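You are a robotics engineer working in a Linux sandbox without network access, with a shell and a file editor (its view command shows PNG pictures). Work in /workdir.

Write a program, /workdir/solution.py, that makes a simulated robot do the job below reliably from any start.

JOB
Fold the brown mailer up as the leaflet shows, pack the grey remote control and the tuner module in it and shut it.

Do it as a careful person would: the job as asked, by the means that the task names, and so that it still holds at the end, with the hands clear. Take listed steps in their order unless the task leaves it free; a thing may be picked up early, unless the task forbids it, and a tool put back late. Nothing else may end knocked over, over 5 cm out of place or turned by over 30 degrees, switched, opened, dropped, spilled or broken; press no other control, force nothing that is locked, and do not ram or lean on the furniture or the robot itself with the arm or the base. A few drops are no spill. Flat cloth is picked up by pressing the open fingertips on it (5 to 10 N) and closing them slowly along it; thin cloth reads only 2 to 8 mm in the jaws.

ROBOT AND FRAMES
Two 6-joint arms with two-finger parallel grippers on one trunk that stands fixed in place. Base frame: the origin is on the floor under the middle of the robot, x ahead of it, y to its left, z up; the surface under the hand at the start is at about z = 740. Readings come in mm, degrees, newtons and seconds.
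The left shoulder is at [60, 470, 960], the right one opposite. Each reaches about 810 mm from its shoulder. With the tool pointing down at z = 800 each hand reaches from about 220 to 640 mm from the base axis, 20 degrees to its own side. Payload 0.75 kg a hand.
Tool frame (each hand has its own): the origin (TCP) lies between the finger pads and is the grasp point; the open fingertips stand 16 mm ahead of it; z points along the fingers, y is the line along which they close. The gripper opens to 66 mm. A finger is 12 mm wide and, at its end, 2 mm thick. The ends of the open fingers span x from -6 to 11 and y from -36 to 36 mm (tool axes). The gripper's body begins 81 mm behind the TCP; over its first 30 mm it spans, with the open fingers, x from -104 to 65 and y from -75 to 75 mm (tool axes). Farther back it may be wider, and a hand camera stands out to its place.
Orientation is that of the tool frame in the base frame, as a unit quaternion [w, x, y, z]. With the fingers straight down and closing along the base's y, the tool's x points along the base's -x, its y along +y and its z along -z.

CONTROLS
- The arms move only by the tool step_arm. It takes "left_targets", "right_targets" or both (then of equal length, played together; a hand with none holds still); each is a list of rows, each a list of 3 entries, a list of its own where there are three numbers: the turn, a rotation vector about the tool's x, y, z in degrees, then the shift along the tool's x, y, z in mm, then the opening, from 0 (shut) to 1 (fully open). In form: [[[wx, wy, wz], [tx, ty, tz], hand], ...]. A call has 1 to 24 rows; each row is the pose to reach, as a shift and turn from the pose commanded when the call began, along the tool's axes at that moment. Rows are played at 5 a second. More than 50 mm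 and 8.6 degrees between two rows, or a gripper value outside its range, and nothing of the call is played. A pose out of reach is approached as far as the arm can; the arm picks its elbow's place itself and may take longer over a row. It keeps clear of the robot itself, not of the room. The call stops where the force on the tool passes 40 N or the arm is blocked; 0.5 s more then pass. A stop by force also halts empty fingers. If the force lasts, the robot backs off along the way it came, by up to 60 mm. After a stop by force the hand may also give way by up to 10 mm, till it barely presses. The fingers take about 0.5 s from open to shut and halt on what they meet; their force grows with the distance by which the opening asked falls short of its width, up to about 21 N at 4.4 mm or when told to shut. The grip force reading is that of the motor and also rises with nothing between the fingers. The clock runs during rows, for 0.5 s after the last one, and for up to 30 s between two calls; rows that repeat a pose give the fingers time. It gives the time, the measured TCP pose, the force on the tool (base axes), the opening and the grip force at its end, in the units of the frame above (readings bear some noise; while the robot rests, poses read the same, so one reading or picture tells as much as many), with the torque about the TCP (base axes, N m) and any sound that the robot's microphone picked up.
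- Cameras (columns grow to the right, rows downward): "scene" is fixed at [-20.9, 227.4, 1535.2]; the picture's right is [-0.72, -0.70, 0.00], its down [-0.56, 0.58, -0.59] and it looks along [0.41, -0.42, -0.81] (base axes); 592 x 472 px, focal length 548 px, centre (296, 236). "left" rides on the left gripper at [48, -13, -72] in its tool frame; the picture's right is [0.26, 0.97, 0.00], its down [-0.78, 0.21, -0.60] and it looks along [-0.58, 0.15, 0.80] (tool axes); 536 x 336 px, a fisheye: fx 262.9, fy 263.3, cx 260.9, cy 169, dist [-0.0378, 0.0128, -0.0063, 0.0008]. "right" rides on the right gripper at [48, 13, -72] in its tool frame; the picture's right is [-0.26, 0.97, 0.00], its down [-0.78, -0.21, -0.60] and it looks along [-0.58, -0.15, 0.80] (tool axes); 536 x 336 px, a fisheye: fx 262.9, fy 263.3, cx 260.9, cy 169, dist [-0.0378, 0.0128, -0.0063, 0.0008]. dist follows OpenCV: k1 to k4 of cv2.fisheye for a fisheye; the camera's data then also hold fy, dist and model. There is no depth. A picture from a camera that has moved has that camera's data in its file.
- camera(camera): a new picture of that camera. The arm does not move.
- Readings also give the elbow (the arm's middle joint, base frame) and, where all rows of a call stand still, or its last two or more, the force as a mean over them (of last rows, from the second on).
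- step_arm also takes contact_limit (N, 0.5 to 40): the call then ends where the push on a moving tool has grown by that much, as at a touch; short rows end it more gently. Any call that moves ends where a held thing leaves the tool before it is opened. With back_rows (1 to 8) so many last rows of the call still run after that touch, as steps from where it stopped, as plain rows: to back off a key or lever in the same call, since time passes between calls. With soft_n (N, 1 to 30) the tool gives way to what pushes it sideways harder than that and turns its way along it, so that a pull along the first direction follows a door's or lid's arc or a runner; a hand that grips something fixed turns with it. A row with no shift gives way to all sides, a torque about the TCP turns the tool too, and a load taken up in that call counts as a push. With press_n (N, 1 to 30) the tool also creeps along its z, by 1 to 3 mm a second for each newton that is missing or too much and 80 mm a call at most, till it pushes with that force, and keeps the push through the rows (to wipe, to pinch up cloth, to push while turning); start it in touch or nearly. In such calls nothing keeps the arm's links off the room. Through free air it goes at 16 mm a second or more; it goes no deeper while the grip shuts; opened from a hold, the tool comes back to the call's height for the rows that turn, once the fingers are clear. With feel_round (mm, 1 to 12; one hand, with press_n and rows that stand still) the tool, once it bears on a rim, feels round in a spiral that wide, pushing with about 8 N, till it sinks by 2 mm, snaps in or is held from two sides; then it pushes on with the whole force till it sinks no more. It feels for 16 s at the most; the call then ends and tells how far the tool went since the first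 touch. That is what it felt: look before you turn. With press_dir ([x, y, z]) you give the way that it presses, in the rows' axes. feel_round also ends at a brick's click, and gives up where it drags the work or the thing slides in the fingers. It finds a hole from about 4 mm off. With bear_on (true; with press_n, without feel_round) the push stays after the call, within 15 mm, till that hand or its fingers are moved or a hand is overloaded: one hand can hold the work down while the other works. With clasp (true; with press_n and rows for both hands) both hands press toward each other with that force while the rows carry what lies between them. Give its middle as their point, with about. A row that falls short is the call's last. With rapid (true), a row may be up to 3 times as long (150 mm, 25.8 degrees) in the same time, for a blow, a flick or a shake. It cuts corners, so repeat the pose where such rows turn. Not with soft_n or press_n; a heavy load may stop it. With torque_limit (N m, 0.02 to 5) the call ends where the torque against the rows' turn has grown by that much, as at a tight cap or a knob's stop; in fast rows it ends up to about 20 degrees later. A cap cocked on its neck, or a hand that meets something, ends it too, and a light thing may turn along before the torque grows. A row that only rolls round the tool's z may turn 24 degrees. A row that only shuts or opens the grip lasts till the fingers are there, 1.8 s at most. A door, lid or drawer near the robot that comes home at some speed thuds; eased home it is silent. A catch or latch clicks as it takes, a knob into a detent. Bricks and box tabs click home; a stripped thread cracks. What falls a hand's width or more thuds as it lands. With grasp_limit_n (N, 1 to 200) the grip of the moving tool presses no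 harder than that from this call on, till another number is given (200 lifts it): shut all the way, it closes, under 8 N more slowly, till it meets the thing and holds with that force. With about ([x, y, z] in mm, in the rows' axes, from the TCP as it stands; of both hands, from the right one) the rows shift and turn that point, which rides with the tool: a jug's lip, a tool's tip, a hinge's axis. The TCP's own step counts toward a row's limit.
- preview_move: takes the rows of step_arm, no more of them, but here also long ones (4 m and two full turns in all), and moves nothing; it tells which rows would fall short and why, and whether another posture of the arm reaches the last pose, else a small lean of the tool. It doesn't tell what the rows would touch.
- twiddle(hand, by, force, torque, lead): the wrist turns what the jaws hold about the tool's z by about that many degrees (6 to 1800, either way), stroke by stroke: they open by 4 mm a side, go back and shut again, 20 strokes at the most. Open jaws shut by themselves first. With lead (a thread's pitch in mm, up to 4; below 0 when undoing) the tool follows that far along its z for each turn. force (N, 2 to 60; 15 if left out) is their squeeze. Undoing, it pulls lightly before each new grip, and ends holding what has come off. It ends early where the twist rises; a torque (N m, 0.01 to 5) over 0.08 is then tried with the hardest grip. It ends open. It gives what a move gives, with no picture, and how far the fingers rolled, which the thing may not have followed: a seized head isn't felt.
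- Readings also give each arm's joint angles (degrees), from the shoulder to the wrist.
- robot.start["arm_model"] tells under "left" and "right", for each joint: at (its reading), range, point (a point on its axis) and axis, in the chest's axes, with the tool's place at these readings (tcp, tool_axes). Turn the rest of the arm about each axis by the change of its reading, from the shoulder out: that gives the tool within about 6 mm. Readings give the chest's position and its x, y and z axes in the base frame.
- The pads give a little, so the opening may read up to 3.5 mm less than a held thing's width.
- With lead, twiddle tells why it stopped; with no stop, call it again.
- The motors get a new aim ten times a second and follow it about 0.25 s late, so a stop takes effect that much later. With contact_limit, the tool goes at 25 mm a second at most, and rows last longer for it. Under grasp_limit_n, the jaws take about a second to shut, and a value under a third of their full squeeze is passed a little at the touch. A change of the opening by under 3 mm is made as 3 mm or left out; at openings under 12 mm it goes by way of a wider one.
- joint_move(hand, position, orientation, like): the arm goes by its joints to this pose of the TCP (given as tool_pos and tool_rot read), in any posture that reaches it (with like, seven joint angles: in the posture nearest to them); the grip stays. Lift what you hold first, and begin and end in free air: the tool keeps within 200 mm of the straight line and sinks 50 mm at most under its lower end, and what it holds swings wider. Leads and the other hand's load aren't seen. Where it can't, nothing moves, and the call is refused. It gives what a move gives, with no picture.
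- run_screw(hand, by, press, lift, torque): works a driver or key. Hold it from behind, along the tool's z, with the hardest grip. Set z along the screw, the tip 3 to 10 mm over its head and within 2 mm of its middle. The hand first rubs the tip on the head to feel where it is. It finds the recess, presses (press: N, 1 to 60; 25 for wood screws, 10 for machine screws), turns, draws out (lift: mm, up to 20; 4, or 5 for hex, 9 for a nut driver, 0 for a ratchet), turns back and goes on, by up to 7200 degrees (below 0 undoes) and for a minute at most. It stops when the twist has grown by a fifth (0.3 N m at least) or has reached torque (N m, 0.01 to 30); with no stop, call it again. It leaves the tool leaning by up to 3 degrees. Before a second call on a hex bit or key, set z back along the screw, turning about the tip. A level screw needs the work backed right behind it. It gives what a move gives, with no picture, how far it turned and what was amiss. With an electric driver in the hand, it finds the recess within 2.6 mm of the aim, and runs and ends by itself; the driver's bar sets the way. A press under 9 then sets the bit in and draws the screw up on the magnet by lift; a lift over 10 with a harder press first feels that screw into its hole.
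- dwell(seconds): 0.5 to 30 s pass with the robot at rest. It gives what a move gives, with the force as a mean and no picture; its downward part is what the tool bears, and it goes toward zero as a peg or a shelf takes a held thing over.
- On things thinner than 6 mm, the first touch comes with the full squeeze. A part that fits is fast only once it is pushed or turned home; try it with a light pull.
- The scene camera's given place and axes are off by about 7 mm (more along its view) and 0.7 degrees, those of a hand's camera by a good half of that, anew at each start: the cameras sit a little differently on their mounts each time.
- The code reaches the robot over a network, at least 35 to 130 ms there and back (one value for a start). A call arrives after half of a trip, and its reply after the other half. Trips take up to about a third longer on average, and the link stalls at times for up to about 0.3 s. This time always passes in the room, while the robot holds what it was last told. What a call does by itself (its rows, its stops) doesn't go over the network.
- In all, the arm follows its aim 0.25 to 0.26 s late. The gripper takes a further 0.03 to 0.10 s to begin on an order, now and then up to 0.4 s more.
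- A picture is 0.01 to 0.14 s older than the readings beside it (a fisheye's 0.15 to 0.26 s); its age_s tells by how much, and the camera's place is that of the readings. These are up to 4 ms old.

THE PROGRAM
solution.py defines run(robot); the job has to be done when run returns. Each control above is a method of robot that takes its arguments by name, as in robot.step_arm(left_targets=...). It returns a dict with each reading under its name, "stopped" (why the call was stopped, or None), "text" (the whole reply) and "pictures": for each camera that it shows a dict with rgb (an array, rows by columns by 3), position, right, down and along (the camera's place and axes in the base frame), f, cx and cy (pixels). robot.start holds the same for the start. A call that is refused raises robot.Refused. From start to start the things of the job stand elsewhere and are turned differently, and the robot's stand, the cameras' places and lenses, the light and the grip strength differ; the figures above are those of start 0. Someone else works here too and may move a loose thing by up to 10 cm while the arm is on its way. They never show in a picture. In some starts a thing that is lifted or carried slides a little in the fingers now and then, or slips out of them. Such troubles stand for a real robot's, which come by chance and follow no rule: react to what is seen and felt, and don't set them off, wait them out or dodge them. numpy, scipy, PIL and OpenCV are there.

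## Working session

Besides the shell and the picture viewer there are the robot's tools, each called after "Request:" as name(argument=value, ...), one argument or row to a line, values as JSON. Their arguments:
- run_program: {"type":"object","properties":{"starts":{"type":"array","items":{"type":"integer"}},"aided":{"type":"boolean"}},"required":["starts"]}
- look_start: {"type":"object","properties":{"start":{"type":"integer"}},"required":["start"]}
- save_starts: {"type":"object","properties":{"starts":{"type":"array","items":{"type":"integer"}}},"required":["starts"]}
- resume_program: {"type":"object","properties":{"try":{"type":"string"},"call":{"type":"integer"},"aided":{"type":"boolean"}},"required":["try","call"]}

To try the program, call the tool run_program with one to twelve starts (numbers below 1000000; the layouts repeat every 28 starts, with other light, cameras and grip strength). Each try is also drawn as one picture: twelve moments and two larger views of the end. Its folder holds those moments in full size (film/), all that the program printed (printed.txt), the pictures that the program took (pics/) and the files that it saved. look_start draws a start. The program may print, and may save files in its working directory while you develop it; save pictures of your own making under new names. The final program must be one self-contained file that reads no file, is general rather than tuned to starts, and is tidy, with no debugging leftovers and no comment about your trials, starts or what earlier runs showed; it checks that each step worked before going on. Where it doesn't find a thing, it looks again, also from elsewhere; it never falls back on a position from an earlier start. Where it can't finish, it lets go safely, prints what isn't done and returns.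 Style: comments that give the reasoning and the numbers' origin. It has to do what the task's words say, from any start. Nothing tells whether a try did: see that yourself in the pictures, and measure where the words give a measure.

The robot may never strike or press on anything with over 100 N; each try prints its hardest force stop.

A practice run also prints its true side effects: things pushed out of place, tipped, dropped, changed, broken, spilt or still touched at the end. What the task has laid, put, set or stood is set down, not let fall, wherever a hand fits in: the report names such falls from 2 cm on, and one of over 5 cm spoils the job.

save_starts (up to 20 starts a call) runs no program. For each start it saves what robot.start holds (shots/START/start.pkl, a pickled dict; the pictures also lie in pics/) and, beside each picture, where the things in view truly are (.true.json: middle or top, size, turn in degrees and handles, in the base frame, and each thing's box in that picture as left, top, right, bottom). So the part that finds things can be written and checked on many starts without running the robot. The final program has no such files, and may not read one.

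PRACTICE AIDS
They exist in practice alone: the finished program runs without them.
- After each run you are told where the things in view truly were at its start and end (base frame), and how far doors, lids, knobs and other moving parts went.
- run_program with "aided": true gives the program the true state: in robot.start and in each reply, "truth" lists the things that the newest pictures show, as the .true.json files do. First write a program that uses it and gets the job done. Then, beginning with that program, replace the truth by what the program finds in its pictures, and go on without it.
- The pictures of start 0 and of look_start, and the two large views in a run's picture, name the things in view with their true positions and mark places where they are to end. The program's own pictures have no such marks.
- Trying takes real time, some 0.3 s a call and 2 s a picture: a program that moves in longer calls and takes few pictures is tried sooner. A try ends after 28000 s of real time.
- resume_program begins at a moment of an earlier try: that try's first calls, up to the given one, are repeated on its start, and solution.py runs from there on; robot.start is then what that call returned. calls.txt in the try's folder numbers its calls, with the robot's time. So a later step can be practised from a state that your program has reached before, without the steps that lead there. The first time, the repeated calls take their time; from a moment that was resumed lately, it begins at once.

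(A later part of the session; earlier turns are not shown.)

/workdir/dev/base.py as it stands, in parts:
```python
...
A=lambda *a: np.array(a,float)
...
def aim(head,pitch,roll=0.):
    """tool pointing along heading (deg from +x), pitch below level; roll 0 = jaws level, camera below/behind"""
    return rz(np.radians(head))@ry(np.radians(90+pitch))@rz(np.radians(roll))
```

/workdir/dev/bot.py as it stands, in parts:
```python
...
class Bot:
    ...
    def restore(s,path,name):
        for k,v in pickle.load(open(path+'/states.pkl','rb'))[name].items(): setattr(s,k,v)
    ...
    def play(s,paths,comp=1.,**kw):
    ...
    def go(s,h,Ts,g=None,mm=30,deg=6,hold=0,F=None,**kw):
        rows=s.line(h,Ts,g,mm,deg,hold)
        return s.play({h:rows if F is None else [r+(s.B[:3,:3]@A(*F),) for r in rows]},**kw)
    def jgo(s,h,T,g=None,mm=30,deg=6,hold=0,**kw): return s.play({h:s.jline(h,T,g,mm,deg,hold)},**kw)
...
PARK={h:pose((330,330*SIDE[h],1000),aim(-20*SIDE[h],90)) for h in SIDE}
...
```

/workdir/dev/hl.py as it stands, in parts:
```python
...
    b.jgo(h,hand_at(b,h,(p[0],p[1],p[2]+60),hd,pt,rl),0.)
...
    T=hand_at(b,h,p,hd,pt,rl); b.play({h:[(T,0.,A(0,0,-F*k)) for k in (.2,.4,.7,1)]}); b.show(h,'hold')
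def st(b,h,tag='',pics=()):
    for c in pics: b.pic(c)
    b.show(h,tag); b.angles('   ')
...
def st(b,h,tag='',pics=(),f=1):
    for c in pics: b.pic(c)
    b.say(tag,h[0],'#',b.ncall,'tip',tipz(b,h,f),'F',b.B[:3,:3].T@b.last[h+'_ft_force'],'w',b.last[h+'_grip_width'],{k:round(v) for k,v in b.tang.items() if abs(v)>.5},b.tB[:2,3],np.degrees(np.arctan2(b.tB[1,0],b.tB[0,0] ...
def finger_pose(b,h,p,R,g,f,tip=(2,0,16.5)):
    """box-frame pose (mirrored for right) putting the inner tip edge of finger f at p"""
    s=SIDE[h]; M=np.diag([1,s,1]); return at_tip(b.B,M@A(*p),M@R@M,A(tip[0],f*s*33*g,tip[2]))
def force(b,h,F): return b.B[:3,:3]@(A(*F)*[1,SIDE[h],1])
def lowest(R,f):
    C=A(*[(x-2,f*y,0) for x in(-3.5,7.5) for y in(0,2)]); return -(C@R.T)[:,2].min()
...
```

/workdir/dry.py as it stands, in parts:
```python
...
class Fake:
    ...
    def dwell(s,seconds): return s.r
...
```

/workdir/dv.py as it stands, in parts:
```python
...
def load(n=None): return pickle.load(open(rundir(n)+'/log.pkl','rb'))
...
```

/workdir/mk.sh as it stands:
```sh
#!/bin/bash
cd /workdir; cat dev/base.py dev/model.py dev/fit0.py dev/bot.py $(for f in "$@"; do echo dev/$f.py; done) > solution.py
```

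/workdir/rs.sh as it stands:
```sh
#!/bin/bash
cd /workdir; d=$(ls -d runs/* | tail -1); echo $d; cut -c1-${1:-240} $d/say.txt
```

```bash
cd /workdir; cat dev/bot.py dev/hl.py dev/e4.py; cat dry.py dv.py
```

```text
MOUNT={h:pose((48,-12.8*s,-71.7),Rot.from_matrix(A([.256*s,-.775,-.577],[.967,.206*s,.153*s],[0,-.597,.802])).as_matrix()) for h,s in SIDE.items()}
FRICTION=A(.22,.6,.35,.15,.25,.15)
STIFF=A(.75,4.7,4.,.19,.7,.19)
def give(h,q,F):
    T,P,Ax,_=fk(h,q,True); tip=xf(T,(0,0,16))
    return np.array([np.cross(a,tip-p)@F/1000 for a,p in zip(Ax,P)])/STIFF
def grav(h,q):
    T,P,Ax,R=fk(h,q,True); pts=[((P[1]+P[2])/2,.8,1),(P[2]+(P[3]-P[2])*.45,.75,2),(P[3]+T[:3,2]*90,.9,4)]
    return np.array([0]+[sum(m*((c[0]-P[j][0])*Ax[j][1]-(c[1]-P[j][1])*Ax[j][0]) for c,m,k in pts if k>=j)*9.81e-3 for j in range(1,5)]+[0])
PRIOR=A(.7,.7,.7,3,3,3, 8,8,8,.6,.6,.6, 3,3,6,.4,.4,.4, .01,.1,.15,.6,.4,.01)
def true_tool(h,x,q,T,g=None):
    g=grav(h,q) if g is None else g
    S=A(60,470*SIDE[h],960); R=fromvec(x[9:12])
    return pose(S-R@S+x[6:9],R)@fk(h,q+x[:6]+g*x[18:24])@inv(fk(h,q))@T
def mount(h,x): return MOUNT[h]@pose(x[12:15],fromvec(x[15:18]))
def err6(E): return np.r_[E[:3,3],rotvec(E[:3,:3])]
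class Bot:
    def __init__(s,robot):
        s.r=robot; s.last=robot.start; s.log=[]; s.ncall=0
        s.cmd={h:read_pose(s.last,h) for h in SIDE}
        s.grip={h:1.0 for h in SIDE}; s.x={h:np.zeros(24) for h in SIDE}
        s.want={h:s.cmd[h] for h in SIDE}; s.qw={h:s.q(h) for h in SIDE}; s.lead={h:np.zeros(6) for h in SIDE}
        s.views=[]; s.B=None; s.ang={}; s.tang={}; s.tB=None; s.lines=[]; s.states={}
    KEEP=('cmd','grip','x','want','qw','lead','views','B','ang','tang','tB','ncall','last')
    def mark(s,name):
        import copy
        s.states[name]=copy.deepcopy({k:getattr(s,k) for k in s.KEEP}); s.say('MARK',name,'call',s.ncall)
    def restore(s,path,name):
        for k,v in pickle.load(open(path+'/states.pkl','rb'))[name].items(): setattr(s,k,v)
    def say(s,*a): s.lines.append(' '.join(str(np.round(x,1)) if isinstance(x,(np.ndarray,float)) else str(x) for x in a))
    def save(s):
        pickle.dump(s.log,open('log.pkl','wb')); pickle.dump(s.states,open('states.pkl','wb')); open('say.txt','w').write('\n'.join(s.lines)+'\n')
    def q(s,h): return joints(s.last,h)
    def tool(s,h): return true_tool(h,s.x[h],s.q(h),read_pose(s.last,h))
    def to_read(s,h,T,near):
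        R=T
        for _ in range(4):
            q=ik(h,R,near)
            if q is None: return None
            R=R@inv(true_tool(h,s.x[h],q,R))@T
        return ik(h,R,near)
    def note(s,kind,r,**k):
        s.ncall+=1
        if r.get('truth'):
            B,s.tang=true_box(r['truth'],s.tang); s.tB=s.tB if B is None else B
        s.log.append(dict(kind=kind,r={a:b for a,b in r.items() if a!='text'},want=dict(s.want),tool={h:s.tool(h) for h in SIDE},grip=dict(s.grip),x=dict(s.x),B=s.B,tB=s.tB,tang=dict(s.tang),ncall=s.ncall,**k))
    def play(s,paths,comp=1.,**kw):
        n=max(len(p) for p in paths.values()); plan={}
        for h,p in paths.items():
            q=s.qw[h]; lead=s.lead[h]; plan[h]=[]
            for T,g,*F in p+[p[-1]]*(n-len(p)):
                q1=s.to_read(h,T,q)
                if margin(q1)<1 or abs(q1-q).max()>40: raise RuntimeError(f'{h} cannot reach {T[:3,3].round()} {q1} from {q}')
                lead=np.clip(lead+4*(q1-q),-FRICTION,FRICTION); q=q1
                plan[h].append((fk(h,q+comp*lead+(give(h,q,F[0]) if F else 0)),g,T,q,lead))
        for i in range(0,n,24):
            args={}
            for h,p in plan.items():
                I=inv(s.cmd[h]); args[h+'_targets']=[[rotvec((I@e[0])[:3,:3]).tolist(),(I@e[0])[:3,3].tolist(),float(e[1])] for e in p[i:i+24]]
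            r=s.r.step_arm(**args,**kw); s.last=r
            for h,p in plan.items():
                s.cmd[h],s.grip[h],s.want[h],s.qw[h],s.lead[h]=p[min(i+23,n-1)]
                if r['stopped'] or 'press_n' in kw: s.sync(h)
            s.note('move',r)
            if r['stopped']: s.say('STOP',r['stopped']); break
            extra=[l for l in r['text'].split('\n') if not l.startswith(('t:','left','right','chest','truth','stops so far'))]
            if extra: s.say('TEXT',extra)
        return r
    def sync(s,h): s.cmd[h]=read_pose(s.last,h); s.want[h]=s.tool(h); s.qw[h]=ik(h,s.cmd[h],s.q(h)); s.lead[h]=np.zeros(6)
    def line(s,h,Ts,g=None,mm=30,deg=6,hold=0):
        rows=[];T0=s.want[h];g=s.grip[h] if g is None else g
        for T in (Ts if isinstance(Ts,list) else [Ts]):
            n=int(max(np.linalg.norm(T[:3,3]-T0[:3,3])/mm,np.linalg.norm(rotvec(T0[:3,:3].T@T[:3,:3]))/deg))+1
            rows+=[(blend(T0,T,k/n),g) for k in range(1,n+1)]; T0=T
        return rows+[rows[-1]]*hold
    def jline(s,h,T,g=None,mm=30,deg=6,hold=0):
        """straight in joint space"""
        g=s.grip[h] if g is None else g; q0=s.qw[h]; q1=s.to_read(h,T,q0)
        if margin(q1)<1: raise RuntimeError(f'{h} cannot reach {T[:3,3].round()} {q1}')
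        Ts=[true_tool(h,s.x[h],q,fk(h,q)) for q in np.linspace(q0,q1,max(2,int(abs(q1-q0).max()/2)+2))]
        cost=np.cumsum([0]+[max(np.linalg.norm(b[:3,3]-a[:3,3])/mm,np.linalg.norm(rotvec(a[:3,:3].T@b[:3,:3]))/deg,1e-6) for a,b in zip(Ts,Ts[1:])])
        n=int(cost[-1])+1; u=np.interp(np.arange(1,n+1)/n*cost[-1],cost,np.linspace(0,1,len(Ts)))
        rows=[(true_tool(h,s.x[h],q,fk(h,q)),g) for q in q0+(q1-q0)*u[:,None]]
        return rows+[rows[-1]]*hold
    def go(s,h,Ts,g=None,mm=30,deg=6,hold=0,F=None,**kw):
        rows=s.line(h,Ts,g,mm,deg,hold)
        return s.play({h:rows if F is None else [r+(s.B[:3,:3]@A(*F),) for r in rows]},**kw)
    def jgo(s,h,T,g=None,mm=30,deg=6,hold=0,**kw): return s.play({h:s.jline(h,T,g,mm,deg,hold)},**kw)
    def pic(s,c):
        r=s.r.camera(camera=c); s.note('pic',r,cam=c,read=dict(s.last,pictures=None,text=None)); return r['pictures'][c]
    def cam(s,h,pic):
        T=cam_pose(pic)@inv(MOUNT[h]); return true_tool(h,s.x[h],s.q(h),T)@mount(h,s.x[h])
    def show(s,h,tag=''):
        d=s.tool(h); c=s.want[h]; R=s.B[:3,:3].T
        s.say(tag,h[0],'#',s.ncall,'tip',xf(inv(s.B)@d,(2,0,16)),'err',R@(d[:3,3]-c[:3,3]),'F',R@s.last[h+'_ft_force'],'w',s.last[h+'_grip_width'],s.last[h+'_grasp_force'])
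    def angles(s,tag=''):
        s.say(tag,'#',s.ncall,{k:round(v) for k,v in s.tang.items() if abs(v)>.5},None if s.tB is None else np.r_[s.tB[:2,3],np.degrees(np.arctan2(s.tB[1,0],s.tB[0,0]))])
    def add_view(s,h,pic):
        C,n,m,info=fit_view(pic,s.B,s.cam(h,pic),sum(v[0]==h for v in s.views)<3)
        s.say('view',h,n,m,err6(inv(s.cam(h,pic))@C))
        s.rms=0
        if n>60 and m<.35:
            cov=inv(info)+np.diag(A(.4,.4,.4,.12,.12,.12)**2); q=s.q(h)
            s.views.append((h,q,cam_pose(pic)@inv(MOUNT[h]),inv(s.B)@C,np.linalg.cholesky(inv(cov)).T,grav(h,q)))
            s.solve()
    def solve(s):
        B0=s.B
        def unpack(z): return B0@pose((z[0],z[1],0),rz(np.radians(z[2]))),{'left':z[3:27],'right':z[27:]}
        def res(z):
            B,x=unpack(z)
            return np.concatenate([W@err6(inv(B@C)@true_tool(h,x[h],q,T,g)@mount(h,x[h])) for h,q,T,C,W,g in s.views]+[x['left']/PRIOR,x['right']/PRIOR,z[:3]/A(30,30,5)])
        r=least_squares(res,np.r_[0,0,0,s.x['left'],s.x['right']],loss='soft_l1',f_scale=2,x_scale=np.r_[5,5,1,PRIOR,PRIOR],max_nfev=8)
        s.B,s.x=unpack(r.x); s.rms=np.sqrt(np.mean(r.fun[:-51]**2))
        for h in SIDE: s.want[h]=true_tool(h,s.x[h],s.qw[h],fk(h,s.qw[h]))
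def fit_view(pic,B,C0,coarse):
    mask=finger_mask(pic['rgb'])
    if coarse:
        f=cv2.GaussianBlur(pic['rgb'].astype(np.float32),(0,0),1); R=f[...,0]
        card=((R-f[...,1]>.06*R)&(f[...,1]-f[...,2]>.08*R)&(R>70)).astype(np.float32); M=cv2.GaussianBlur(np.where(mask,0,2*card-1).astype(np.float32),(0,0),3)
        Pi=xf(B,np.c_[OUT-8*OUTN,np.full(len(OUT),CARD)])[::3]; Po=xf(B,np.c_[OUT+8*OUTN,np.full(len(OUT),CARD)])[::3]; P=np.r_[Pi,Po]; sg=np.r_[np.ones(len(Pi)),-np.ones(len(Po))]
        best=[]
        for a in np.arange(-10,10.1,1.5):
          for b in np.arange(-10,10.1,1.5):
            for c in np.arange(-6,6.1,3):
                C=C0@pose(R=fromvec((a,b,c))); uv=project(pic,C,P); best.append((map_coordinates(M,uv.T[::-1],order=1)@sg,a,b,c))
        C0=C0@pose(R=fromvec(max(best)[1:]))
    x=np.zeros(6); mk=lambda x:C0@pose(x[:3],fromvec(x[3:]))
    for rad in (16,12,8,5,3,3):
        P,uv,n=flat_matches(pic,mk(x),B,rad,mask)
        if len(P)<20: return C0,0,9,None
        f=lambda x:np.r_[((project(pic,mk(x),P)-uv)*n).sum(1),x[:3]/20*rad/3,x[3:]/6*rad/3]
        r=least_squares(f,x,loss='cauchy',f_scale=rad/5); x=r.x
    e=r.fun[:-6]
    return mk(x),len(e),float(np.median(abs(e))),r.jac.T@r.jac/1.0**2
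TIP=A(2,0,16)
def at_tip(B,p,R,tip=TIP): return B@pose(np.asarray(p,float)-R@tip,R)
PARK={h:pose((330,330*SIDE[h],1000),aim(-20*SIDE[h],90)) for h in SIDE}
def calibrate(b):
    b.play({h:b.jline(h,PARK[h],1.) for h in SIDE})
    for h,s in SIDE.items():
        for x,y,z,hd,pt,rl in [(0,90,200,-20,90,0),(20,60,130,-40,75,70),(0,150,100,-90,55,0),(60,120,100,-110,60,-70),(60,80,110,-70,85,-80),(-60,100,100,-20,60,30),(0,20,100,-60,60,-90),(0,20,100,-60,60,90),(0,100,160,-60,80,0)]:
            T=pose(b.B[:3,3]+A(x,y*s,z),aim(hd*s,pt,rl*s))
            if margin(b.to_read(h,T,b.qw[h]))<3: b.say('skip',x,y,z); continue
            b.jgo(h,T,hold=2); b.add_view(h,b.pic(h))
        b.jgo(h,PARK[h])
        b.say(h,b.x[h],'rms',b.rms)
    b.say('B',b.B[:3,3],np.degrees(np.arctan2(b.B[1,0],b.B[0,0])))
def run(robot):
    b=Bot(robot)
    np.set_printoptions(suppress=True,linewidth=250)
    try: main(b)
    finally: b.save()
def hand_at(b,h,p,hd,pt,rl,g=0.,finger=0):
    """pose in the box frame, given as for the left side and mirrored for the right hand. finger=+1: tip of the finger at mirrored +y"""
    s=SIDE[h]; return at_tip(b.B,A(p[0],p[1]*s,p[2]),aim(hd*s,pt,rl*s),A(2,finger*s*(33*g+1),16.5))
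def hold_down(b,h,p,hd=-75,pt=60,rl=0,F=12):
    b.jgo(h,hand_at(b,h,(p[0],p[1],p[2]+60),hd,pt,rl),0.)
    b.go(h,hand_at(b,h,(p[0],p[1],p[2]+6),hd,pt,rl),mm=15)
    T=hand_at(b,h,p,hd,pt,rl); b.play({h:[(T,0.,A(0,0,-F*k)) for k in (.2,.4,.7,1)]}); b.show(h,'hold')
def st(b,h,tag='',pics=()):
    for c in pics: b.pic(c)
    b.show(h,tag); b.angles('   ')
def tipz(b,h,f=1):
    return xf(inv(b.B)@b.tool(h),A(2,f*SIDE[h]*(b.last[h+'_grip_width']/2+1),16.5))*[1,SIDE[h],1]
def st(b,h,tag='',pics=(),f=1):
    for c in pics: b.pic(c)
    b.say(tag,h[0],'#',b.ncall,'tip',tipz(b,h,f),'F',b.B[:3,:3].T@b.last[h+'_ft_force'],'w',b.last[h+'_grip_width'],{k:round(v) for k,v in b.tang.items() if abs(v)>.5},b.tB[:2,3],np.degrees(np.arctan2(b.tB[1,0],b.tB[0,0])))
def finger_pose(b,h,p,R,g,f,tip=(2,0,16.5)):
    """box-frame pose (mirrored for right) putting the inner tip edge of finger f at p"""
    s=SIDE[h]; M=np.diag([1,s,1]); return at_tip(b.B,M@A(*p),M@R@M,A(tip[0],f*s*33*g,tip[2]))
def force(b,h,F): return b.B[:3,:3]@(A(*F)*[1,SIDE[h],1])
def lowest(R,f):
    C=A(*[(x-2,f*y,0) for x in(-3.5,7.5) for y in(0,2)]); return -(C@R.T)[:,2].min()
def scoop_test(b,h,edge,d,R,g,f,F,tag):
    d=A(*d,0); e=A(*edge,lowest(R,f)); P=lambda a,z: finger_pose(b,h,e+d*a+A(0,0,z),R,g,f)
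    b.jgo(h,P(-6,60),g); b.go(h,P(-6,6),mm=15)
    b.go(h,P(-6,-.5),mm=2); st(b,h,tag+' down',f=f)
    b.play({h:[(P(-6+6*k,-.5),g,force(b,h,d*F*k)) for k in (.33,.66,1,1)]}); st(b,h,'push',f=f)
    for z0 in (0,4,8):
        b.play({h:[(P(0,z0+k),g,force(b,h,d*F)) for k in (1,2,3,4)]}); st(b,h,z0+4,[h],f=f)
    b.play({h:[(P(-10*k,12),g,force(b,h,d*F*(1-k))) for k in (.33,.66,1,2,3)]}); b.go(h,P(-40,80)); st(b,h,'off',[h],f=f)
def main(b):
    b.restore('/workdir/runs/008_start10','cal')
    hold_down(b,'left',(0,40,4)); h='right'
    scoop_test(b,h,(0,221),(0,-1),aim(-90,50,-90),.4,1,4,'A')
    scoop_test(b,h,(-85,143),(0,-1),aim(-90,75,-90),.5,1,4,'B')
    scoop_test(b,h,(-117.5,60),(1,0),aim(-90,60,20),.6,-1,4,'C')
"""Kinematic stand-in for the robot: checks row limits and joint limits of a script before a real try."""
from dv import *
import runpy
class Refused(Exception): pass
class Fake:
    Refused=Refused
    def __init__(s,start):
        s.start=start; s.r=dict(start); s.T={h:read_pose(start,h) for h in SIDE}; s.q={h:joints(start,h) for h in SIDE}; s.n=0
    def step_arm(s,left_targets=None,right_targets=None,**k):
        s.n+=1
        for h,rows in(('left',left_targets),('right',right_targets)):
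            if rows is None: continue
            assert len(rows)<=24; prev=np.eye(4)
            for i,(w,t,g) in enumerate(rows):
                D=pose(t,fromvec(w)); E=inv(prev)@D; prev=D
                assert np.linalg.norm(E[:3,3])<=50 and np.linalg.norm(rotvec(E[:3,:3]))<=8.6,(s.n,h,i,E[:3,3],rotvec(E[:3,:3]))
                q=ik(h,s.T[h]@D,s.q[h]); assert margin(q)>0,('limit',s.n,h,i,q); assert abs(q-s.q[h]).max()<60,('jump',s.n,h,q,s.q[h]); s.q[h]=q
            s.T[h]=T=s.T[h]@D; x=Rot.from_matrix(T[:3,:3]).as_quat()
            s.r=dict(s.r); s.r[h+'_tool_pos']=T[:3,3].tolist(); s.r[h+'_tool_rot']=x[[3,0,1,2]].tolist(); s.r[h+'_joint angles']=np.insert(s.q[h],2,0).tolist(); s.r[h+'_grip_width']=66*g
        return s.r
    def camera(s,camera): return dict(stopped=None,text='',pictures=s.start['pictures'],truth=s.start.get('truth'))
    def dwell(s,seconds): return s.r
if __name__=='__main__':
    st=pickle.load(open(f'shots/{sys.argv[1]}/start_t.pkl','rb')); os.makedirs('/tmp/dry',exist_ok=True); os.chdir('/tmp/dry')
    
    if len(sys.argv)>2: st=dict(pickle.load(open(rundir(int(sys.argv[2]))+"/states.pkl","rb"))[sys.argv[3]]["last"],pictures=st["pictures"],text="")
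    f=Fake(st); runpy.run_path('/workdir/solution.py')['run'](f); print('dry ok',f.n,'calls')
import glob,sys,os,json
exec(open('/workdir/dev/base.py').read()); exec(open('/workdir/dev/model.py').read())
from tools import mosaic
def rundir(n=None):
    ds=sorted(glob.glob('/workdir/runs/*')); return ds[-1] if n is None else [d for d in ds if os.path.basename(d).startswith('%03d_'%n)][0]
def load(n=None): return pickle.load(open(rundir(n)+'/log.pkl','rb'))
exec(open('/workdir/dev/fit0.py').read())
exec(open('/workdir/dev/bot.py').read())
def sheet(n=None,cam=None,idx=None,crop=None,scale=1,cols=3,over=False,out='/workdir/v/a.png',calls=None):
    ims=[]
    P=[e for e in load(n) if e['kind']=='pic' and (cam is None or e['cam'] in cam) and (calls is None or e['ncall'] in calls)]
    for e in (P if idx is None else [P[i] for i in idx]):
        h=e['cam']; pic=e['r']['pictures'][h]; im=np.clip(pic['rgb'][...,::-1].astype(float)**.8*3.2,0,255).astype(np.uint8)
        if h=='scene' and crop is None: im=im[68:404,28:564]
        if over and h!='scene': im=overlay(pic,e['tool'][h]@mount(h,e['x'][h]),e['B'],e['tang'],im=im.copy())
        if crop: im=im[crop[1]:crop[3],crop[0]:crop[2]]
        im=cv2.resize(im,None,fx=scale,fy=scale,interpolation=cv2.INTER_CUBIC if scale>1 else cv2.INTER_AREA); cv2.putText(im,f"{e['ncall']}{h[0]}",(3,14),0,.5,(0,255,255),1); ims.append(im)
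    mosaic(ims,out,cols,1)
```

View /workdir/start0/pics/000_scene.png

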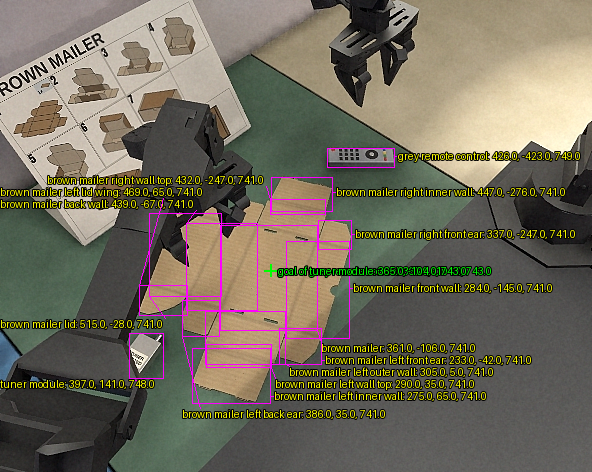

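```bash
cd /workdir; ls runs/011_start10 runs/011_start10/pics pics v | head -80; ./rs.sh; cat tools.py; python3 -c "
import pickle
s=pickle.load(open('shots/10/start_t.pkl','rb'))
t=s['truth']
t=t['things'] if isinstance(t,dict) else t
for x in t: print(x)
" | cut -c1-330
```

```text
pics:

runs/011_start10:
calls.txt
film
film.png
log.pkl
pics
printed.txt
say.txt
solution.py
states.pkl

runs/011_start10/pics:
056_scene.json
056_scene.png
067_right.json
067_right.png
069_right.json
069_right.png
072_right.json
072_right.png
075_right.json
075_right.png
082_right.json
082_right.png
085_right.json
085_right.png
087_right.json
087_right.png
090_right.json
090_right.png
097_right.json
097_right.png
100_right.json
100_right.png
102_right.json
102_right.png
105_right.json
105_right.png

v:
a.png
b.png
runs/011_start10
hold l # 45 tip [-1.  40.3  6.2] err [-0.8 -0.   1.8] F [-3.8  5.7 18.7] w 0.0 15.5
A down r # 48 tip [  0.7 225.7   0.8] F [-3.2 -1.9  4.2] w 26.0 {} [373.  -5.] 0.0
push r # 49 tip [  4.6 221.9   0.5] F [ -6.6 -13.5   4.8] w 27.7 {} [373.  -5.] 0.0
4 r # 51 tip [  3.4 221.6   4.3] F [ 6.3 -7.8 -5.9] w 28.0 {'topR': 1, 'innerR': 1} [373.  -5.] 0.0
8 r # 53 tip [  3.3 221.5   9.7] F [ 5.9 -6.3 -5.6] w 27.4 {'topR': 4, 'innerR': 4} [373.  -5.] 0.0
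12 r # 55 tip [  3.  220.3  14. ] F [ 4.7 -6.8 -4.3] w 27.2 {'topR': 6, 'innerR': 6} [373.  -5.] 0.0
off r # 58 tip [ -1.  259.2  82.1] F [ 0.5  0.3 -4.9] w 26.0 {} [372.  -5.] 0.0
B down r # 61 tip [-85.2 149.6  -0.1] F [ 0.8 -1.2  4.9] w 33.0 {} [372.  -5.] 0.0
push r # 62 tip [-87.5 144.2   0.2] F [ -2.6 -11.6   4.9] w 35.3 {} [372.  -5.] 0.0
4 r # 64 tip [-88.2 143.8   0.8] F [ 1.7 -5.8 -8. ] w 35.0 {'fearR': 1} [373.  -4.] 0.0
8 r # 66 tip [-88.3 143.5   4.6] F [ 1.1 -7.3 -5.7] w 35.0 {'fearR': 5} [373.  -4.] 0.0
12 r # 68 tip [-88.1 142.5  10.5] F [-0.7 -6.3 -5.4] w 34.4 {'fearR': 12} [373.  -4.] 0.0
off r # 71 tip [-85.7 184.   80. ] F [-0.5  0.2 -5.2] w 33.0 {} [373.  -4.] 0.0
C down r # 74 tip [-124.4   60.2    3.6] F [-4.9 -7.7  8.1] w 40.3 {} [373.  -5.] 0.0
push r # 75 tip [-118.1   60.     3.7] F [-11.3  -5.5   8.5] w 41.7 {} [374.  -4.] 1.0
4 r # 77 tip [-115.8   61.2    4.2] F [-5.7  2.7 -6.1] w 41.2 {'front': 1} [376.  -4.] 2.0
8 r # 79 tip [-115.3   61.8    7.4] F [-4.6  5.8 -6.9] w 41.2 {'front': 4} [376.  -4.] 2.0
12 r # 81 tip [-97.7  68.4  15.1] F [ 4.1  2.2 -5.5] w 40.0 {} [376.  -4.] 2.0
off r # 84 tip [-121.    69.8   85.1] F [-0.3 -0.6 -4.3] w 40.0 {} [376.  -5.] 2.0
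import cv2, numpy as np, sys
def mosaic(paths, out, cols=2, scale=1.0):
    ims=[cv2.imread(p) if isinstance(p,str) else p for p in paths]
    ims=[cv2.resize(i,None,fx=scale,fy=scale,interpolation=cv2.INTER_CUBIC if scale>1 else cv2.INTER_AREA) for i in ims]
    h=max(i.shape[0] for i in ims); w=max(i.shape[1] for i in ims)
    rows=(len(ims)+cols-1)//cols
    M=np.zeros((rows*h,cols*w,3),np.uint8)
    for k,i in enumerate(ims):
        M[(k//cols)*h:(k//cols)*h+i.shape[0],(k%cols)*w:(k%cols)*w+i.shape[1]]=i
    cv2.imwrite(out,M)
if __name__=='__main__':
    mosaic(sys.argv[4:],sys.argv[1],int(sys.argv[2]),float(sys.argv[3]))
{'name': 'brown mailer', 'centre': [372.0, -4.0, 741.0], 'size': [186.0, 113.0, 3.0], 'yaw': -90.0, 'tilt': 0, 'foot_top_z': [740.0, 743.0], 'box': [101, 44, 222, 143]}
{'name': 'grey remote control', 'centre': [371.0, -353.0, 749.0], 'size': [42.0, 132.0, 17.0], 'yaw': 87.0, 'tilt': 0, 'foot_top_z': [740.0, 757.0], 'box': [-8, 35, 37, 119]}
{'name': 'brown mailer inside', 'top': [376.0, -3.0, 743.0], 'size': [142.0, 86.0], 'yaw': -90.0}
{'name': 'tuner module', 'centre': [395.0, 300.0, 748.0], 'size': [40.0, 80.0, 17.0], 'yaw': 51.0, 'tilt': 0, 'foot_top_z': [740.0, 757.0], 'box': [306, 129, 353, 170]}
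{'name': 'brown mailer right front ear', 'centre': [287.0, -119.0, 741.0], 'handles': [[291.0, -139.0, 741.0]], 'moves': 'turns', 'axis': [-1.0, -0.01, 0.0], 'pivot': [284.0, -94.0, 741.0], 'now': -0.0, 'shut_open': [90.0, 0.0], 'box': [82, 18, 121, 63]}
{'name': 'brown mailer right outer wall', 'centre': [372.0, -128.0, 741.0], 'moves': 'turns', 'axis': [-1.0, -0.01, 0.0], 'pivot': [372.0, -97.0, 741.0], 'now': -0.0, 'shut_open': [90.0, 0.0], 'box': [71, 46, 118, 125]}
{'name': 'brown mailer right wall top', 'centre': [373.0, -161.0, 741.0], 'moves': 'turns', 'axis': [-1.0, -0.01, 0.0], 'pivot': [373.0, -158.0, 741.0], 'now': 0.0, 'shut_open': [90.0, 0.0], 'box': [69, 54, 90, 117]}
{'name': 'brown mailer right inner wall', 'centre': [373.0, -195.0, 741.0], 'handles': [[373.0, -217.0, 741.0]], 'moves': 'turns', 'axis': [-1.0, -0.01, 0.0], 'pivot': [373.0, -165.0, 741.0], 'now': 0.0, 'shut_open': [90.0, 0.0], 'box': [44, 48, 89, 120]}
{'name': 'brown mailer left front ear', 'centre': [285.0, 111.0, 741.0], 'handles': [[289.0, 130.0, 741.0]], 'moves': 'turns', 'axis': [1.0, 0.01, 0.0], 'pivot': [283.0, 86.0, 741.0], 'now': -0.0, 'shut_open': [90.0, 0.0], 'box': [219, 34, 260, 77]}
{'name': 'brown mailer front wall', 'centre': [285.0, -4.0, 741.0], 'moves': 'turns', 'axis': [-0.01, 1.0, 0.0], 'pivot': [315.0, -4.0, 741.0], 'now': 0.0, 'shut_open': [90.0, 0.0], 'box': [104, 5, 230, 85]}
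{'name': 'brown mailer left outer wall', 'centre': [371.0, 120.0, 741.0], 'moves': 'turns', 'axis': [1.0, 0.01, 0.0], 'pivot': [371.0, 90.0, 741.0], 'now': -0.0, 'shut_open': [90.0, 0.0], 'box': [208, 72, 261, 147]}
{'name': 'brown mailer right back ear', 'centre': [458.0, -118.0, 741.0], 'handles': [[454.0, -137.0, 741.0]], 'moves': 'turns', 'axis': [-1.0, -0.01, 0.0], 'pivot': [460.0, -93.0, 741.0], 'now': 0.0, 'shut_open': [90.0, 0.0], 'box': [85, 118, 101, 126]}
{'name': 'brown mailer left wall top', 'centre': [370.0, 154.0, 741.0], 'moves': 'turns', 'axis': [1.0, 0.01, 0.0], 'pivot': [370.0, 151.0, 741.0], 'now': 0.0, 'shut_open': [90.0, 0.0], 'box': [245, 83, 264, 145]}
{'name': 'brown mailer left inner wall', 'centre': [370.0, 188.0, 741.0], 'handles': [[370.0, 210.0, 741.0]], 'moves': 'turns', 'axis': [1.0, 0.01, 0.0], 'pivot': [370.0, 158.0, 741.0], 'now': 0.0, 'shut_open': [90.0, 0.0], 'box': [248, 84, 301, 150]}
{'name': 'brown mailer back wall', 'centre': [459.0, -3.0, 741.0], 'moves': 'turns', 'axis': [0.01, -1.0, 0.0], 'pivot': [428.0, -3.0, 741.0], 'now': -0.0, 'shut_open': [90.0, 0.0], 'box': [156, 131, 206, 169]}
{'name': 'brown mailer left back ear', 'centre': [456.0, 112.0, 741.0], 'handles': [[452.0, 131.0, 741.0]], 'moves': 'turns', 'axis': [1.0, 0.01, 0.0], 'pivot': [459.0, 87.0, 741.0], 'now': 0.0, 'shut_open': [90.0, 0.0], 'box': [202, 140, 236, 170]}
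```

View /workdir/runs/011_start10/film.png

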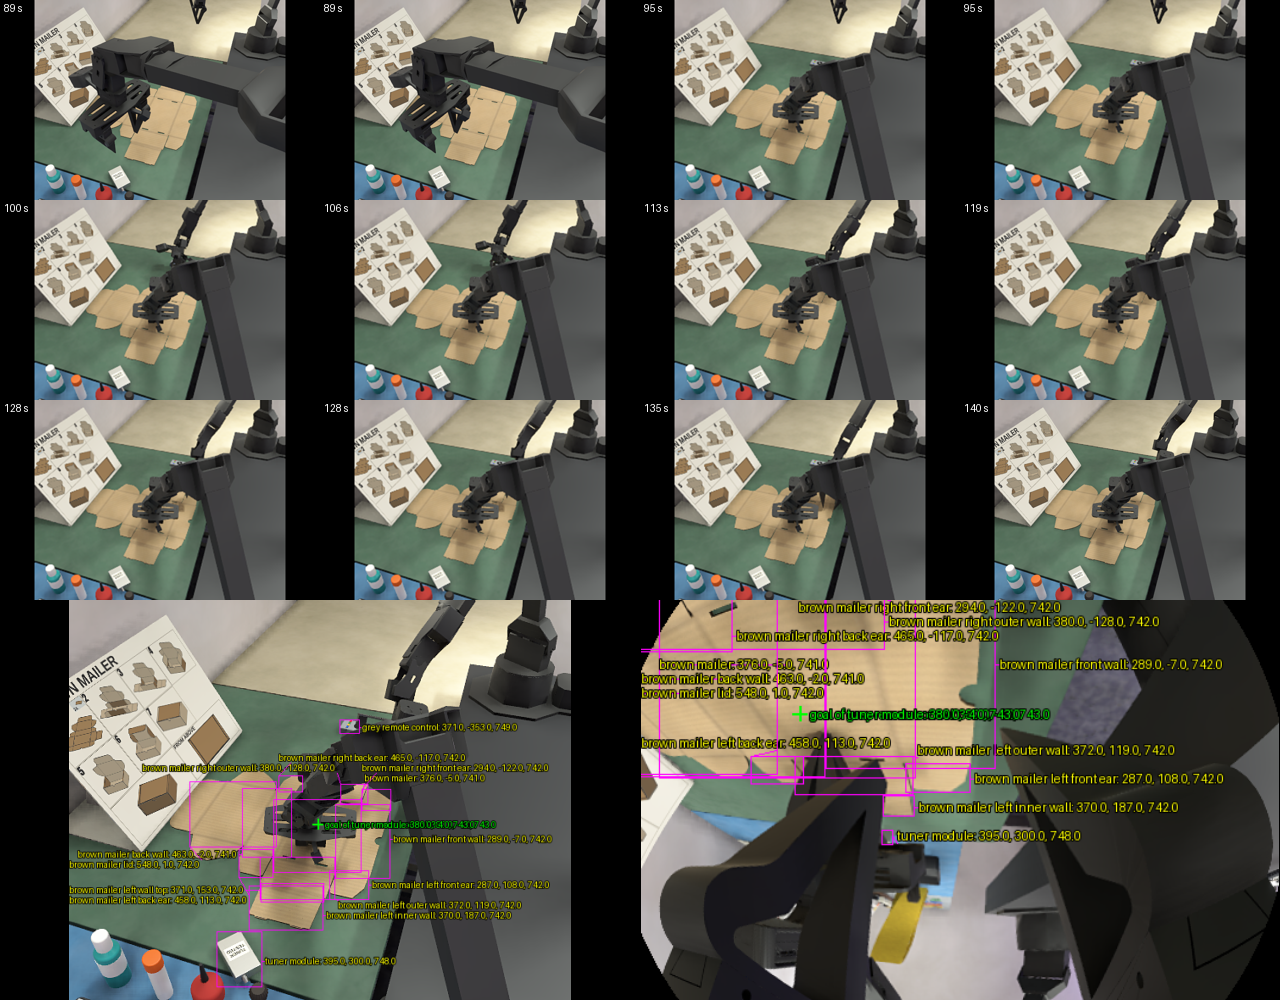

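```bash
cd /workdir; cat > dev/e5.py <<'EOF'
def cs(a): return np.cos(np.radians(a)),np.sin(np.radians(a))
def main(b):
    b.restore('/workdir/runs/008_start10','cal')
    hold_down(b,'left',(0,40,4)); h='right'
    R=aim(-90,65,-90); g=.6; f=1; X=-85
    P=lambda y,z: finger_pose(b,h,A(X,y,z+lowest(R,f)),R,g,f)
    b.jgo(h,P(149,60),g); b.go(h,P(149,6),mm=15); b.go(h,P(149,-.5),mm=2)
    b.play({h:[(P(149-6*k,-.5),g,force(b,h,(0,-3*k,0))) for k in (.33,.66,1,1)]}); st(b,h,'push')
    def arc(a): c,s=cs(a); return (P(90+53*c,53*s),g,force(b,h,(0,-3*c,-3*s*0)))
    for aa in ([1,2,3,4,5,6,8,10],[13,16,19,22],[26,30,34]):
        b.play({h:[arc(a) for a in aa]}); st(b,h,aa[-1])
    b.go(h,P(120,25),mm=4); st(b,h,'in',[h])
    for a in (60,90,120,150):
        c,s=cs(a); r=35
        b.go(h,P(90+r*c+1.4*s,1.4+r*s-1.4*c-(8 if a<91 else 0)),mm=5,hold=2); st(b,h,'fold %d'%a,[h])
        b.go(h,P(135,20),mm=8,hold=2); st(b,h,'  rel',[h])
        b.r.dwell(seconds=5); b.ncall+=1; st(b,h,'  5s',[h])
EOF
./mk.sh hl e5; python3 dry.py 10 8 cal
```

```text
dry ok 19 calls
```

Request:
resume_program(
  try="008_start10",
  call=42,
  aided=true,
)

```text
start 10: the program ran to its end; ended at 154 s after 36 calls; force stops 0; side effects: mailer is still touched; picture: runs/012_start10/film.png
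truly, at the start (base frame, mm): brown mailer middle [372.0, -4.0, 741.0], turned -90.0 degrees; grey remote control middle [371.0, -353.0, 749.0], turned 87.0 degrees; brown mailer inside top [376.0, -3.0, 743.0], turned -90.0 degrees; tuner module middle [395.0, 300.0, 748.0], turned 51.0 degrees; brown mailer right front ear middle [287.0, -119.0, 741.0], turned to -0.0 degrees (shut 90.0, open 0.0); brown mailer right outer wall middle [372.0, -128.0, 741.0], turned to -0.0 degrees (shut 90.0, open 0.0); brown mailer right wall top middle [373.0, -161.0, 741.0], turned to 0.0 degrees (shut 90.0, open 0.0); brown mailer right inner wall middle [373.0, -195.0, 741.0], turned to 0.0 degrees (shut 90.0, open 0.0); brown mailer left front ear middle [285.0, 111.0, 741.0], turned to -0.0 degrees (shut 90.0, open 0.0); brown mailer front wall middle [285.0, -4.0, 741.0], turned to 0.0 degrees (shut 90.0, open 0.0); brown mailer left outer wall middle [371.0, 120.0, 741.0], turned to -0.0 degrees (shut 90.0, open 0.0); brown mailer right back ear middle [458.0, -118.0, 741.0], turned to 0.0 degrees (shut 90.0, open 0.0); brown mailer left wall top middle [370.0, 154.0, 741.0], turned to 0.0 degrees (shut 90.0, open 0.0); brown mailer left inner wall middle [370.0, 188.0, 741.0], turned to 0.0 degrees (shut 90.0, open 0.0); brown mailer back wall middle [459.0, -3.0, 741.0], turned to -0.0 degrees (shut 90.0, open 0.0); brown mailer left back ear middle [456.0, 112.0, 741.0], turned to 0.0 degrees (shut 90.0, open 0.0)
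truly, at the end (base frame, mm): brown mailer middle [372.0, -5.0, 741.0], turned -90.0 degrees; grey remote control middle [371.0, -353.0, 749.0], turned 87.0 degrees; brown mailer inside top [376.0, -5.0, 743.0], turned -90.0 degrees; tuner module middle [395.0, 300.0, 748.0], turned 51.0 degrees; brown mailer right front ear middle [287.0, -120.0, 743.0], turned to 3.0 degrees (shut 90.0, open 0.0); brown mailer left outer wall middle [372.0, 119.0, 742.0], turned to 0.0 degrees (shut 90.0, open 0.0); brown mailer right outer wall middle [373.0, -129.0, 741.0], turned to 0.0 degrees (shut 90.0, open 0.0); brown mailer front wall middle [286.0, -5.0, 742.0], turned to 0.0 degrees (shut 90.0, open 0.0); brown mailer right wall top middle [373.0, -162.0, 742.0], turned to -0.0 degrees (shut 90.0, open 0.0); brown mailer back wall middle [459.0, -4.0, 741.0], turned to 0.0 degrees (shut 90.0, open 0.0); brown mailer left front ear middle [286.0, 110.0, 742.0], turned to 0.0 degrees (shut 90.0, open 0.0); brown mailer left back ear middle [457.0, 111.0, 742.0], turned to 0.0 degrees (shut 90.0, open 0.0); brown mailer left wall top middle [371.0, 153.0, 742.0], turned to -0.0 degrees (shut 90.0, open 0.0); brown mailer right inner wall middle [373.0, -196.0, 742.0], turned to -0.0 degrees (shut 90.0, open 0.0); brown mailer left inner wall middle [371.0, 187.0, 742.0], turned to -0.0 degrees (shut 90.0, open 0.0); brown mailer right back ear middle [459.0, -119.0, 742.0], turned to 0.0 degrees (shut 90.0, open 0.0)
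truly, parts that move: brown mailer right front ear turns from 90 (shut) to 0 (open) degrees: -0 at the start, -0 to 7.7 on the way, 3 at the end; brown mailer right outer wall turns from 90 (shut) to 0 (open) degrees: -0 at the start, -0 to -0 on the way, 0 at the end; brown mailer right wall top turns from 90 (shut) to 0 (open) degrees: 0 at the start, 0 to 0 on the way, -0 at the end; brown mailer right inner wall turns from 90 (shut) to 0 (open) degrees: 0 at the start, 0 to 0 on the way, -0 at the end; brown mailer left front ear turns from 90 (shut) to 0 (open) degrees: -0 at the start, -0 to -0 on the way, 0 at the end; brown mailer front wall turns from 90 (shut) to 0 (open) degrees: 0 at the start, 0 to 0 on the way, 0 at the end; brown mailer left outer wall turns from 90 (shut) to 0 (open) degrees: -0 at the start, -0 to -0 on the way, 0 at the end; brown mailer right back ear turns from 90 (shut) to 0 (open) degrees: 0 at the start, 0 to 0 on the way, 0 at the end
```

```bash
cd /workdir; ./rs.sh
```

```text
runs/012_start10
hold l # 45 tip [-0.6 40.   6.1] err [-0.5 -0.3  1.7] F [-4.1  6.2 18. ] w 0.0 15.5
push r # 49 tip [-85.5 143.8   0.1] F [ -6.1 -11.9   4.6] w 41.2 {} [372.  -4.] 0.0
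10 r # 50 tip [-86.  143.4   7. ] F [ 0.6 -4.6 -5.5] w 41.2 {'fearR': 8} [372.  -4.] 0.0
22 r # 51 tip [-90.  134.1  20.7] F [-0.4 -0.9 -3.7] w 40.0 {'fearR': 3} [372.  -4.] 0.0
34 r # 52 tip [-90.  128.3  31.1] F [-1.1 -1.  -5.4] w 40.0 {'fearR': 3} [372.  -4.] 0.0
in r # 54 tip [-85.1 121.4  25.9] F [-4.  -4.5  2.2] w 40.0 {'fearR': 3} [372.  -4.] 0.0
fold 60 r # 56 tip [-86.1 109.6  23.4] F [-2.5 -4.7  2.8] w 40.0 {'fearR': 3} [372.  -4.] 0.0
  rel r # 58 tip [-83.9 135.1  20.2] F [ 4.8  4.2 -3.6] w 40.0 {'fearR': 3} [372.  -4.] 0.0
  5s r # 60 tip [-83.9 135.1  20.2] F [ 4.8  4.2 -3.6] w 40.0 {'fearR': 3} [372.  -4.] 0.0
fold 90 r # 62 tip [-87.1  92.2  27.4] F [-4.7 -5.6  2.4] w 40.0 {'fearR': 3} [372.  -4.] 0.0
  rel r # 64 tip [-84.  134.9  19.5] F [ 4.8  3.9 -4.2] w 40.0 {'fearR': 3} [372.  -4.] 0.0
  5s r # 66 tip [-84.  134.9  19.5] F [ 4.8  3.9 -4.2] w 40.0 {'fearR': 3} [372.  -4.] 0.0
fold 120 r # 68 tip [-85.5  75.1  31. ] F [-5.2 -5.7  1.5] w 40.0 {'fearR': 3} [372.  -4.] 0.0
  rel r # 70 tip [-84.1 135.2  19.9] F [ 3.8  5.8 -5.1] w 40.0 {'fearR': 3} [372.  -4.] 0.0
  5s r # 72 tip [-84.1 135.2  19.9] F [ 3.8  5.8 -5.1] w 40.0 {'fearR': 3} [372.  -5.] 0.0
fold 150 r # 74 tip [-86.   62.2  19.6] F [-3.1 -4.6  2.3] w 40.0 {'fearR': 3} [372.  -5.] 0.0
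  rel r # 76 tip [-85.1 135.1  19.6] F [ 4.3  5.8 -3.5] w 40.0 {'fearR': 3} [372.  -5.] 0.0
  5s r # 78 tip [-85.1 135.1  19.6] F [ 4.3  5.8 -3.5] w 40.0 {'fearR': 3} [372.  -5.] 0.0
```

```bash
cd /workdir; cat >> dev/hl.py <<'EOF'
def cs(a): return np.cos(np.radians(a)),np.sin(np.radians(a))
def park(b,h):
    T=b.want[h].copy(); T[2,3]+=80; b.go(h,T); b.jgo(h,PARK[h])
EOF
cat > dev/e5.py <<'EOF'
def arm_scoop(b,h,X,Y,L,F,pt,g=.6,f=1):
    R=aim(-90,pt,-90); P=lambda y,z: finger_pose(b,h,A(X,y,z+lowest(R,f)),R,g,f)
    b.jgo(h,P(Y+6,60),g); b.go(h,P(Y+6,6),mm=15); b.go(h,P(Y+6,-.5),mm=2)
    b.play({h:[(P(Y+6-6*k,-.5),g,force(b,h,(0,-F*k,0))) for k in (.33,.66,1,1)]}); st(b,h,f'ARM {F} {pt} push')
    def arc(z): return (P(Y-L+np.sqrt(L*L-z*z),z),g,force(b,h,(0,-F,0)))
    for aa in ([1,2,3,4,5,6],[8,10,12],[14,16,18],[20,23,26]):
        b.play({h:[arc(a) for a in aa]}); st(b,h,aa[-1])
    return P
def jaw_scoop(b,h,X,Y,L,F,pt,g=.9,f=1):
    R=aim(-90,pt,-90); P=lambda y,z: finger_pose(b,h,A(X,y,z+lowest(R,f)),R,g,f)
    b.jgo(h,P(Y+6,60),g); b.go(h,P(Y+6,6),mm=15); b.go(h,P(Y+6,-.5),mm=2)
    b.go(h,P(Y+1,-.5),mm=2); st(b,h,f'JAW {F} {pt}')
    b.play({h:[(P(Y+1,-.5),0.)]*2},grasp_limit_n=F); st(b,h,'shut')
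    for aa in ([1,2,3,4,5,6],[8,10,12],[14,16,18],[20,23,26]):
        b.play({h:[(P(Y+1,a),0.) for a in aa]}); st(b,h,f"{aa[-1]} {b.last[h+'_grasp_force']}")
    b.play({h:[(P(Y+1,26),1.)]*2},grasp_limit_n=200); st(b,h,'open',[h])
    return P
def series(b,h,P,Y0,As):
    for a in As:
        c,s=cs(a); r=40
        b.go(h,P(Y0+r*c+1.4*s,1.4+r*s-1.4*c-2),mm=5,hold=2); st(b,h,'fold %d'%a)
        b.go(h,P(Y0+50,20),mm=8,hold=2); st(b,h,'  rel',[h])
def main(b):
    b.restore('/workdir/runs/008_start10','cal')
    hold_down(b,'left',(0,40,4)); h='right'
    P=arm_scoop(b,h,-85,143,53,6,65)
    b.go(h,P(150,24),mm=8); st(b,h,'back',[h]); b.go(h,P(150,2),mm=8);b.go(h,P(132,3),mm=4); st(b,h,'under',[h])
    series(b,h,P,90,(45,70,90,110,135))
    b.go(h,P(150,100))
    P=jaw_scoop(b,h,85,143,53,4,80); b.go(h,P(160,30)); b.go(h,P(160,100))
    P=arm_scoop(b,h,0,221,63,6,55,.4);  b.go(h,P(230,24),mm=8); st(b,h,'back',[h])
EOF
./mk.sh hl e5; python3 dry.py 10 8 cal
```

```text
dry ok 46 calls
```

Request:
resume_program(
  try="008_start10",
  call=42,
  aided=true,
)

```text
start 10: the program ran to its end; ended at 177 s after 55 calls; force stops 0; side effects: mailer is still touched; picture: runs/013_start10/film.png
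truly, at the start (base frame, mm): brown mailer middle [372.0, -4.0, 741.0], turned -90.0 degrees; grey remote control middle [371.0, -353.0, 749.0], turned 87.0 degrees; brown mailer inside top [376.0, -3.0, 743.0], turned -90.0 degrees; tuner module middle [395.0, 300.0, 748.0], turned 51.0 degrees; brown mailer right front ear middle [287.0, -119.0, 741.0], turned to -0.0 degrees (shut 90.0, open 0.0); brown mailer right outer wall middle [372.0, -128.0, 741.0], turned to -0.0 degrees (shut 90.0, open 0.0); brown mailer right wall top middle [373.0, -161.0, 741.0], turned to 0.0 degrees (shut 90.0, open 0.0); brown mailer right inner wall middle [373.0, -195.0, 741.0], turned to 0.0 degrees (shut 90.0, open 0.0); brown mailer left front ear middle [285.0, 111.0, 741.0], turned to -0.0 degrees (shut 90.0, open 0.0); brown mailer front wall middle [285.0, -4.0, 741.0], turned to 0.0 degrees (shut 90.0, open 0.0); brown mailer left outer wall middle [371.0, 120.0, 741.0], turned to -0.0 degrees (shut 90.0, open 0.0); brown mailer right back ear middle [458.0, -118.0, 741.0], turned to 0.0 degrees (shut 90.0, open 0.0); brown mailer left wall top middle [370.0, 154.0, 741.0], turned to 0.0 degrees (shut 90.0, open 0.0); brown mailer left inner wall middle [370.0, 188.0, 741.0], turned to 0.0 degrees (shut 90.0, open 0.0); brown mailer back wall middle [459.0, -3.0, 741.0], turned to -0.0 degrees (shut 90.0, open 0.0); brown mailer left back ear middle [456.0, 112.0, 741.0], turned to 0.0 degrees (shut 90.0, open 0.0)
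truly, at the end (base frame, mm): brown mailer middle [376.0, -2.0, 741.0], turned -89.0 degrees; grey remote control middle [371.0, -353.0, 749.0], turned 87.0 degrees; brown mailer inside top [380.0, -2.0, 743.0], turned -89.0 degrees; tuner module middle [395.0, 300.0, 748.0], turned 51.0 degrees; brown mailer right inner wall middle [379.0, -194.0, 742.0], turned to 0.5 degrees (shut 90.0, open 0.0); brown mailer left outer wall middle [374.0, 122.0, 742.0], turned to 0.2 degrees (shut 90.0, open 0.0); brown mailer right wall top middle [378.0, -160.0, 742.0], turned to 0.5 degrees (shut 90.0, open 0.0); brown mailer front wall middle [289.0, -4.0, 742.0], turned to 0.2 degrees (shut 90.0, open 0.0); brown mailer back wall middle [463.0, -1.0, 742.0], turned to 0.0 degrees (shut 90.0, open 0.0); brown mailer left front ear middle [289.0, 111.0, 742.0], turned to 0.0 degrees (shut 90.0, open 0.0); brown mailer right outer wall middle [378.0, -126.0, 741.0], turned to 0.0 degrees (shut 90.0, open 0.0); brown mailer left wall top middle [374.0, 155.0, 742.0], turned to -0.0 degrees (shut 90.0, open 0.0); brown mailer left back ear middle [460.0, 114.0, 742.0], turned to 0.0 degrees (shut 90.0, open 0.0); brown mailer right front ear middle [292.0, -117.0, 750.0], turned to 18.9 degrees (shut 90.0, open 0.0); brown mailer left inner wall middle [373.0, 189.0, 742.0], turned to -0.0 degrees (shut 90.0, open 0.0); brown mailer right back ear middle [463.0, -116.0, 744.0], turned to 6.2 degrees (shut 90.0, open 0.0)
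truly, parts that move: brown mailer right front ear turns from 90 (shut) to 0 (open) degrees: -0 at the start, -0 to 43.9 on the way, 18.9 at the end; brown mailer right outer wall turns from 90 (shut) to 0 (open) degrees: -0 at the start, -0 to 0.2 on the way, 0 at the end; brown mailer right wall top turns from 90 (shut) to 0 (open) degrees: 0 at the start, 0 to 4.8 on the way, 0.5 at the end; brown mailer right inner wall turns from 90 (shut) to 0 (open) degrees: 0 at the start, 0 to 5.4 on the way, 0.5 at the end; brown mailer left front ear turns from 90 (shut) to 0 (open) degrees: -0 at the start, -0 to -0 on the way, 0 at the end; brown mailer front wall turns from 90 (shut) to 0 (open) degrees: 0 at the start, 0 to 0.2 on the way, 0.2 at the end; brown mailer left outer wall turns from 90 (shut) to 0 (open) degrees: -0 at the start, -0 to 0.2 on the way, 0.2 at the end; brown mailer right back ear turns from 90 (shut) to 0 (open) degrees: 0 at the start, 0 to 25.1 on the way, 6.2 at the end
```

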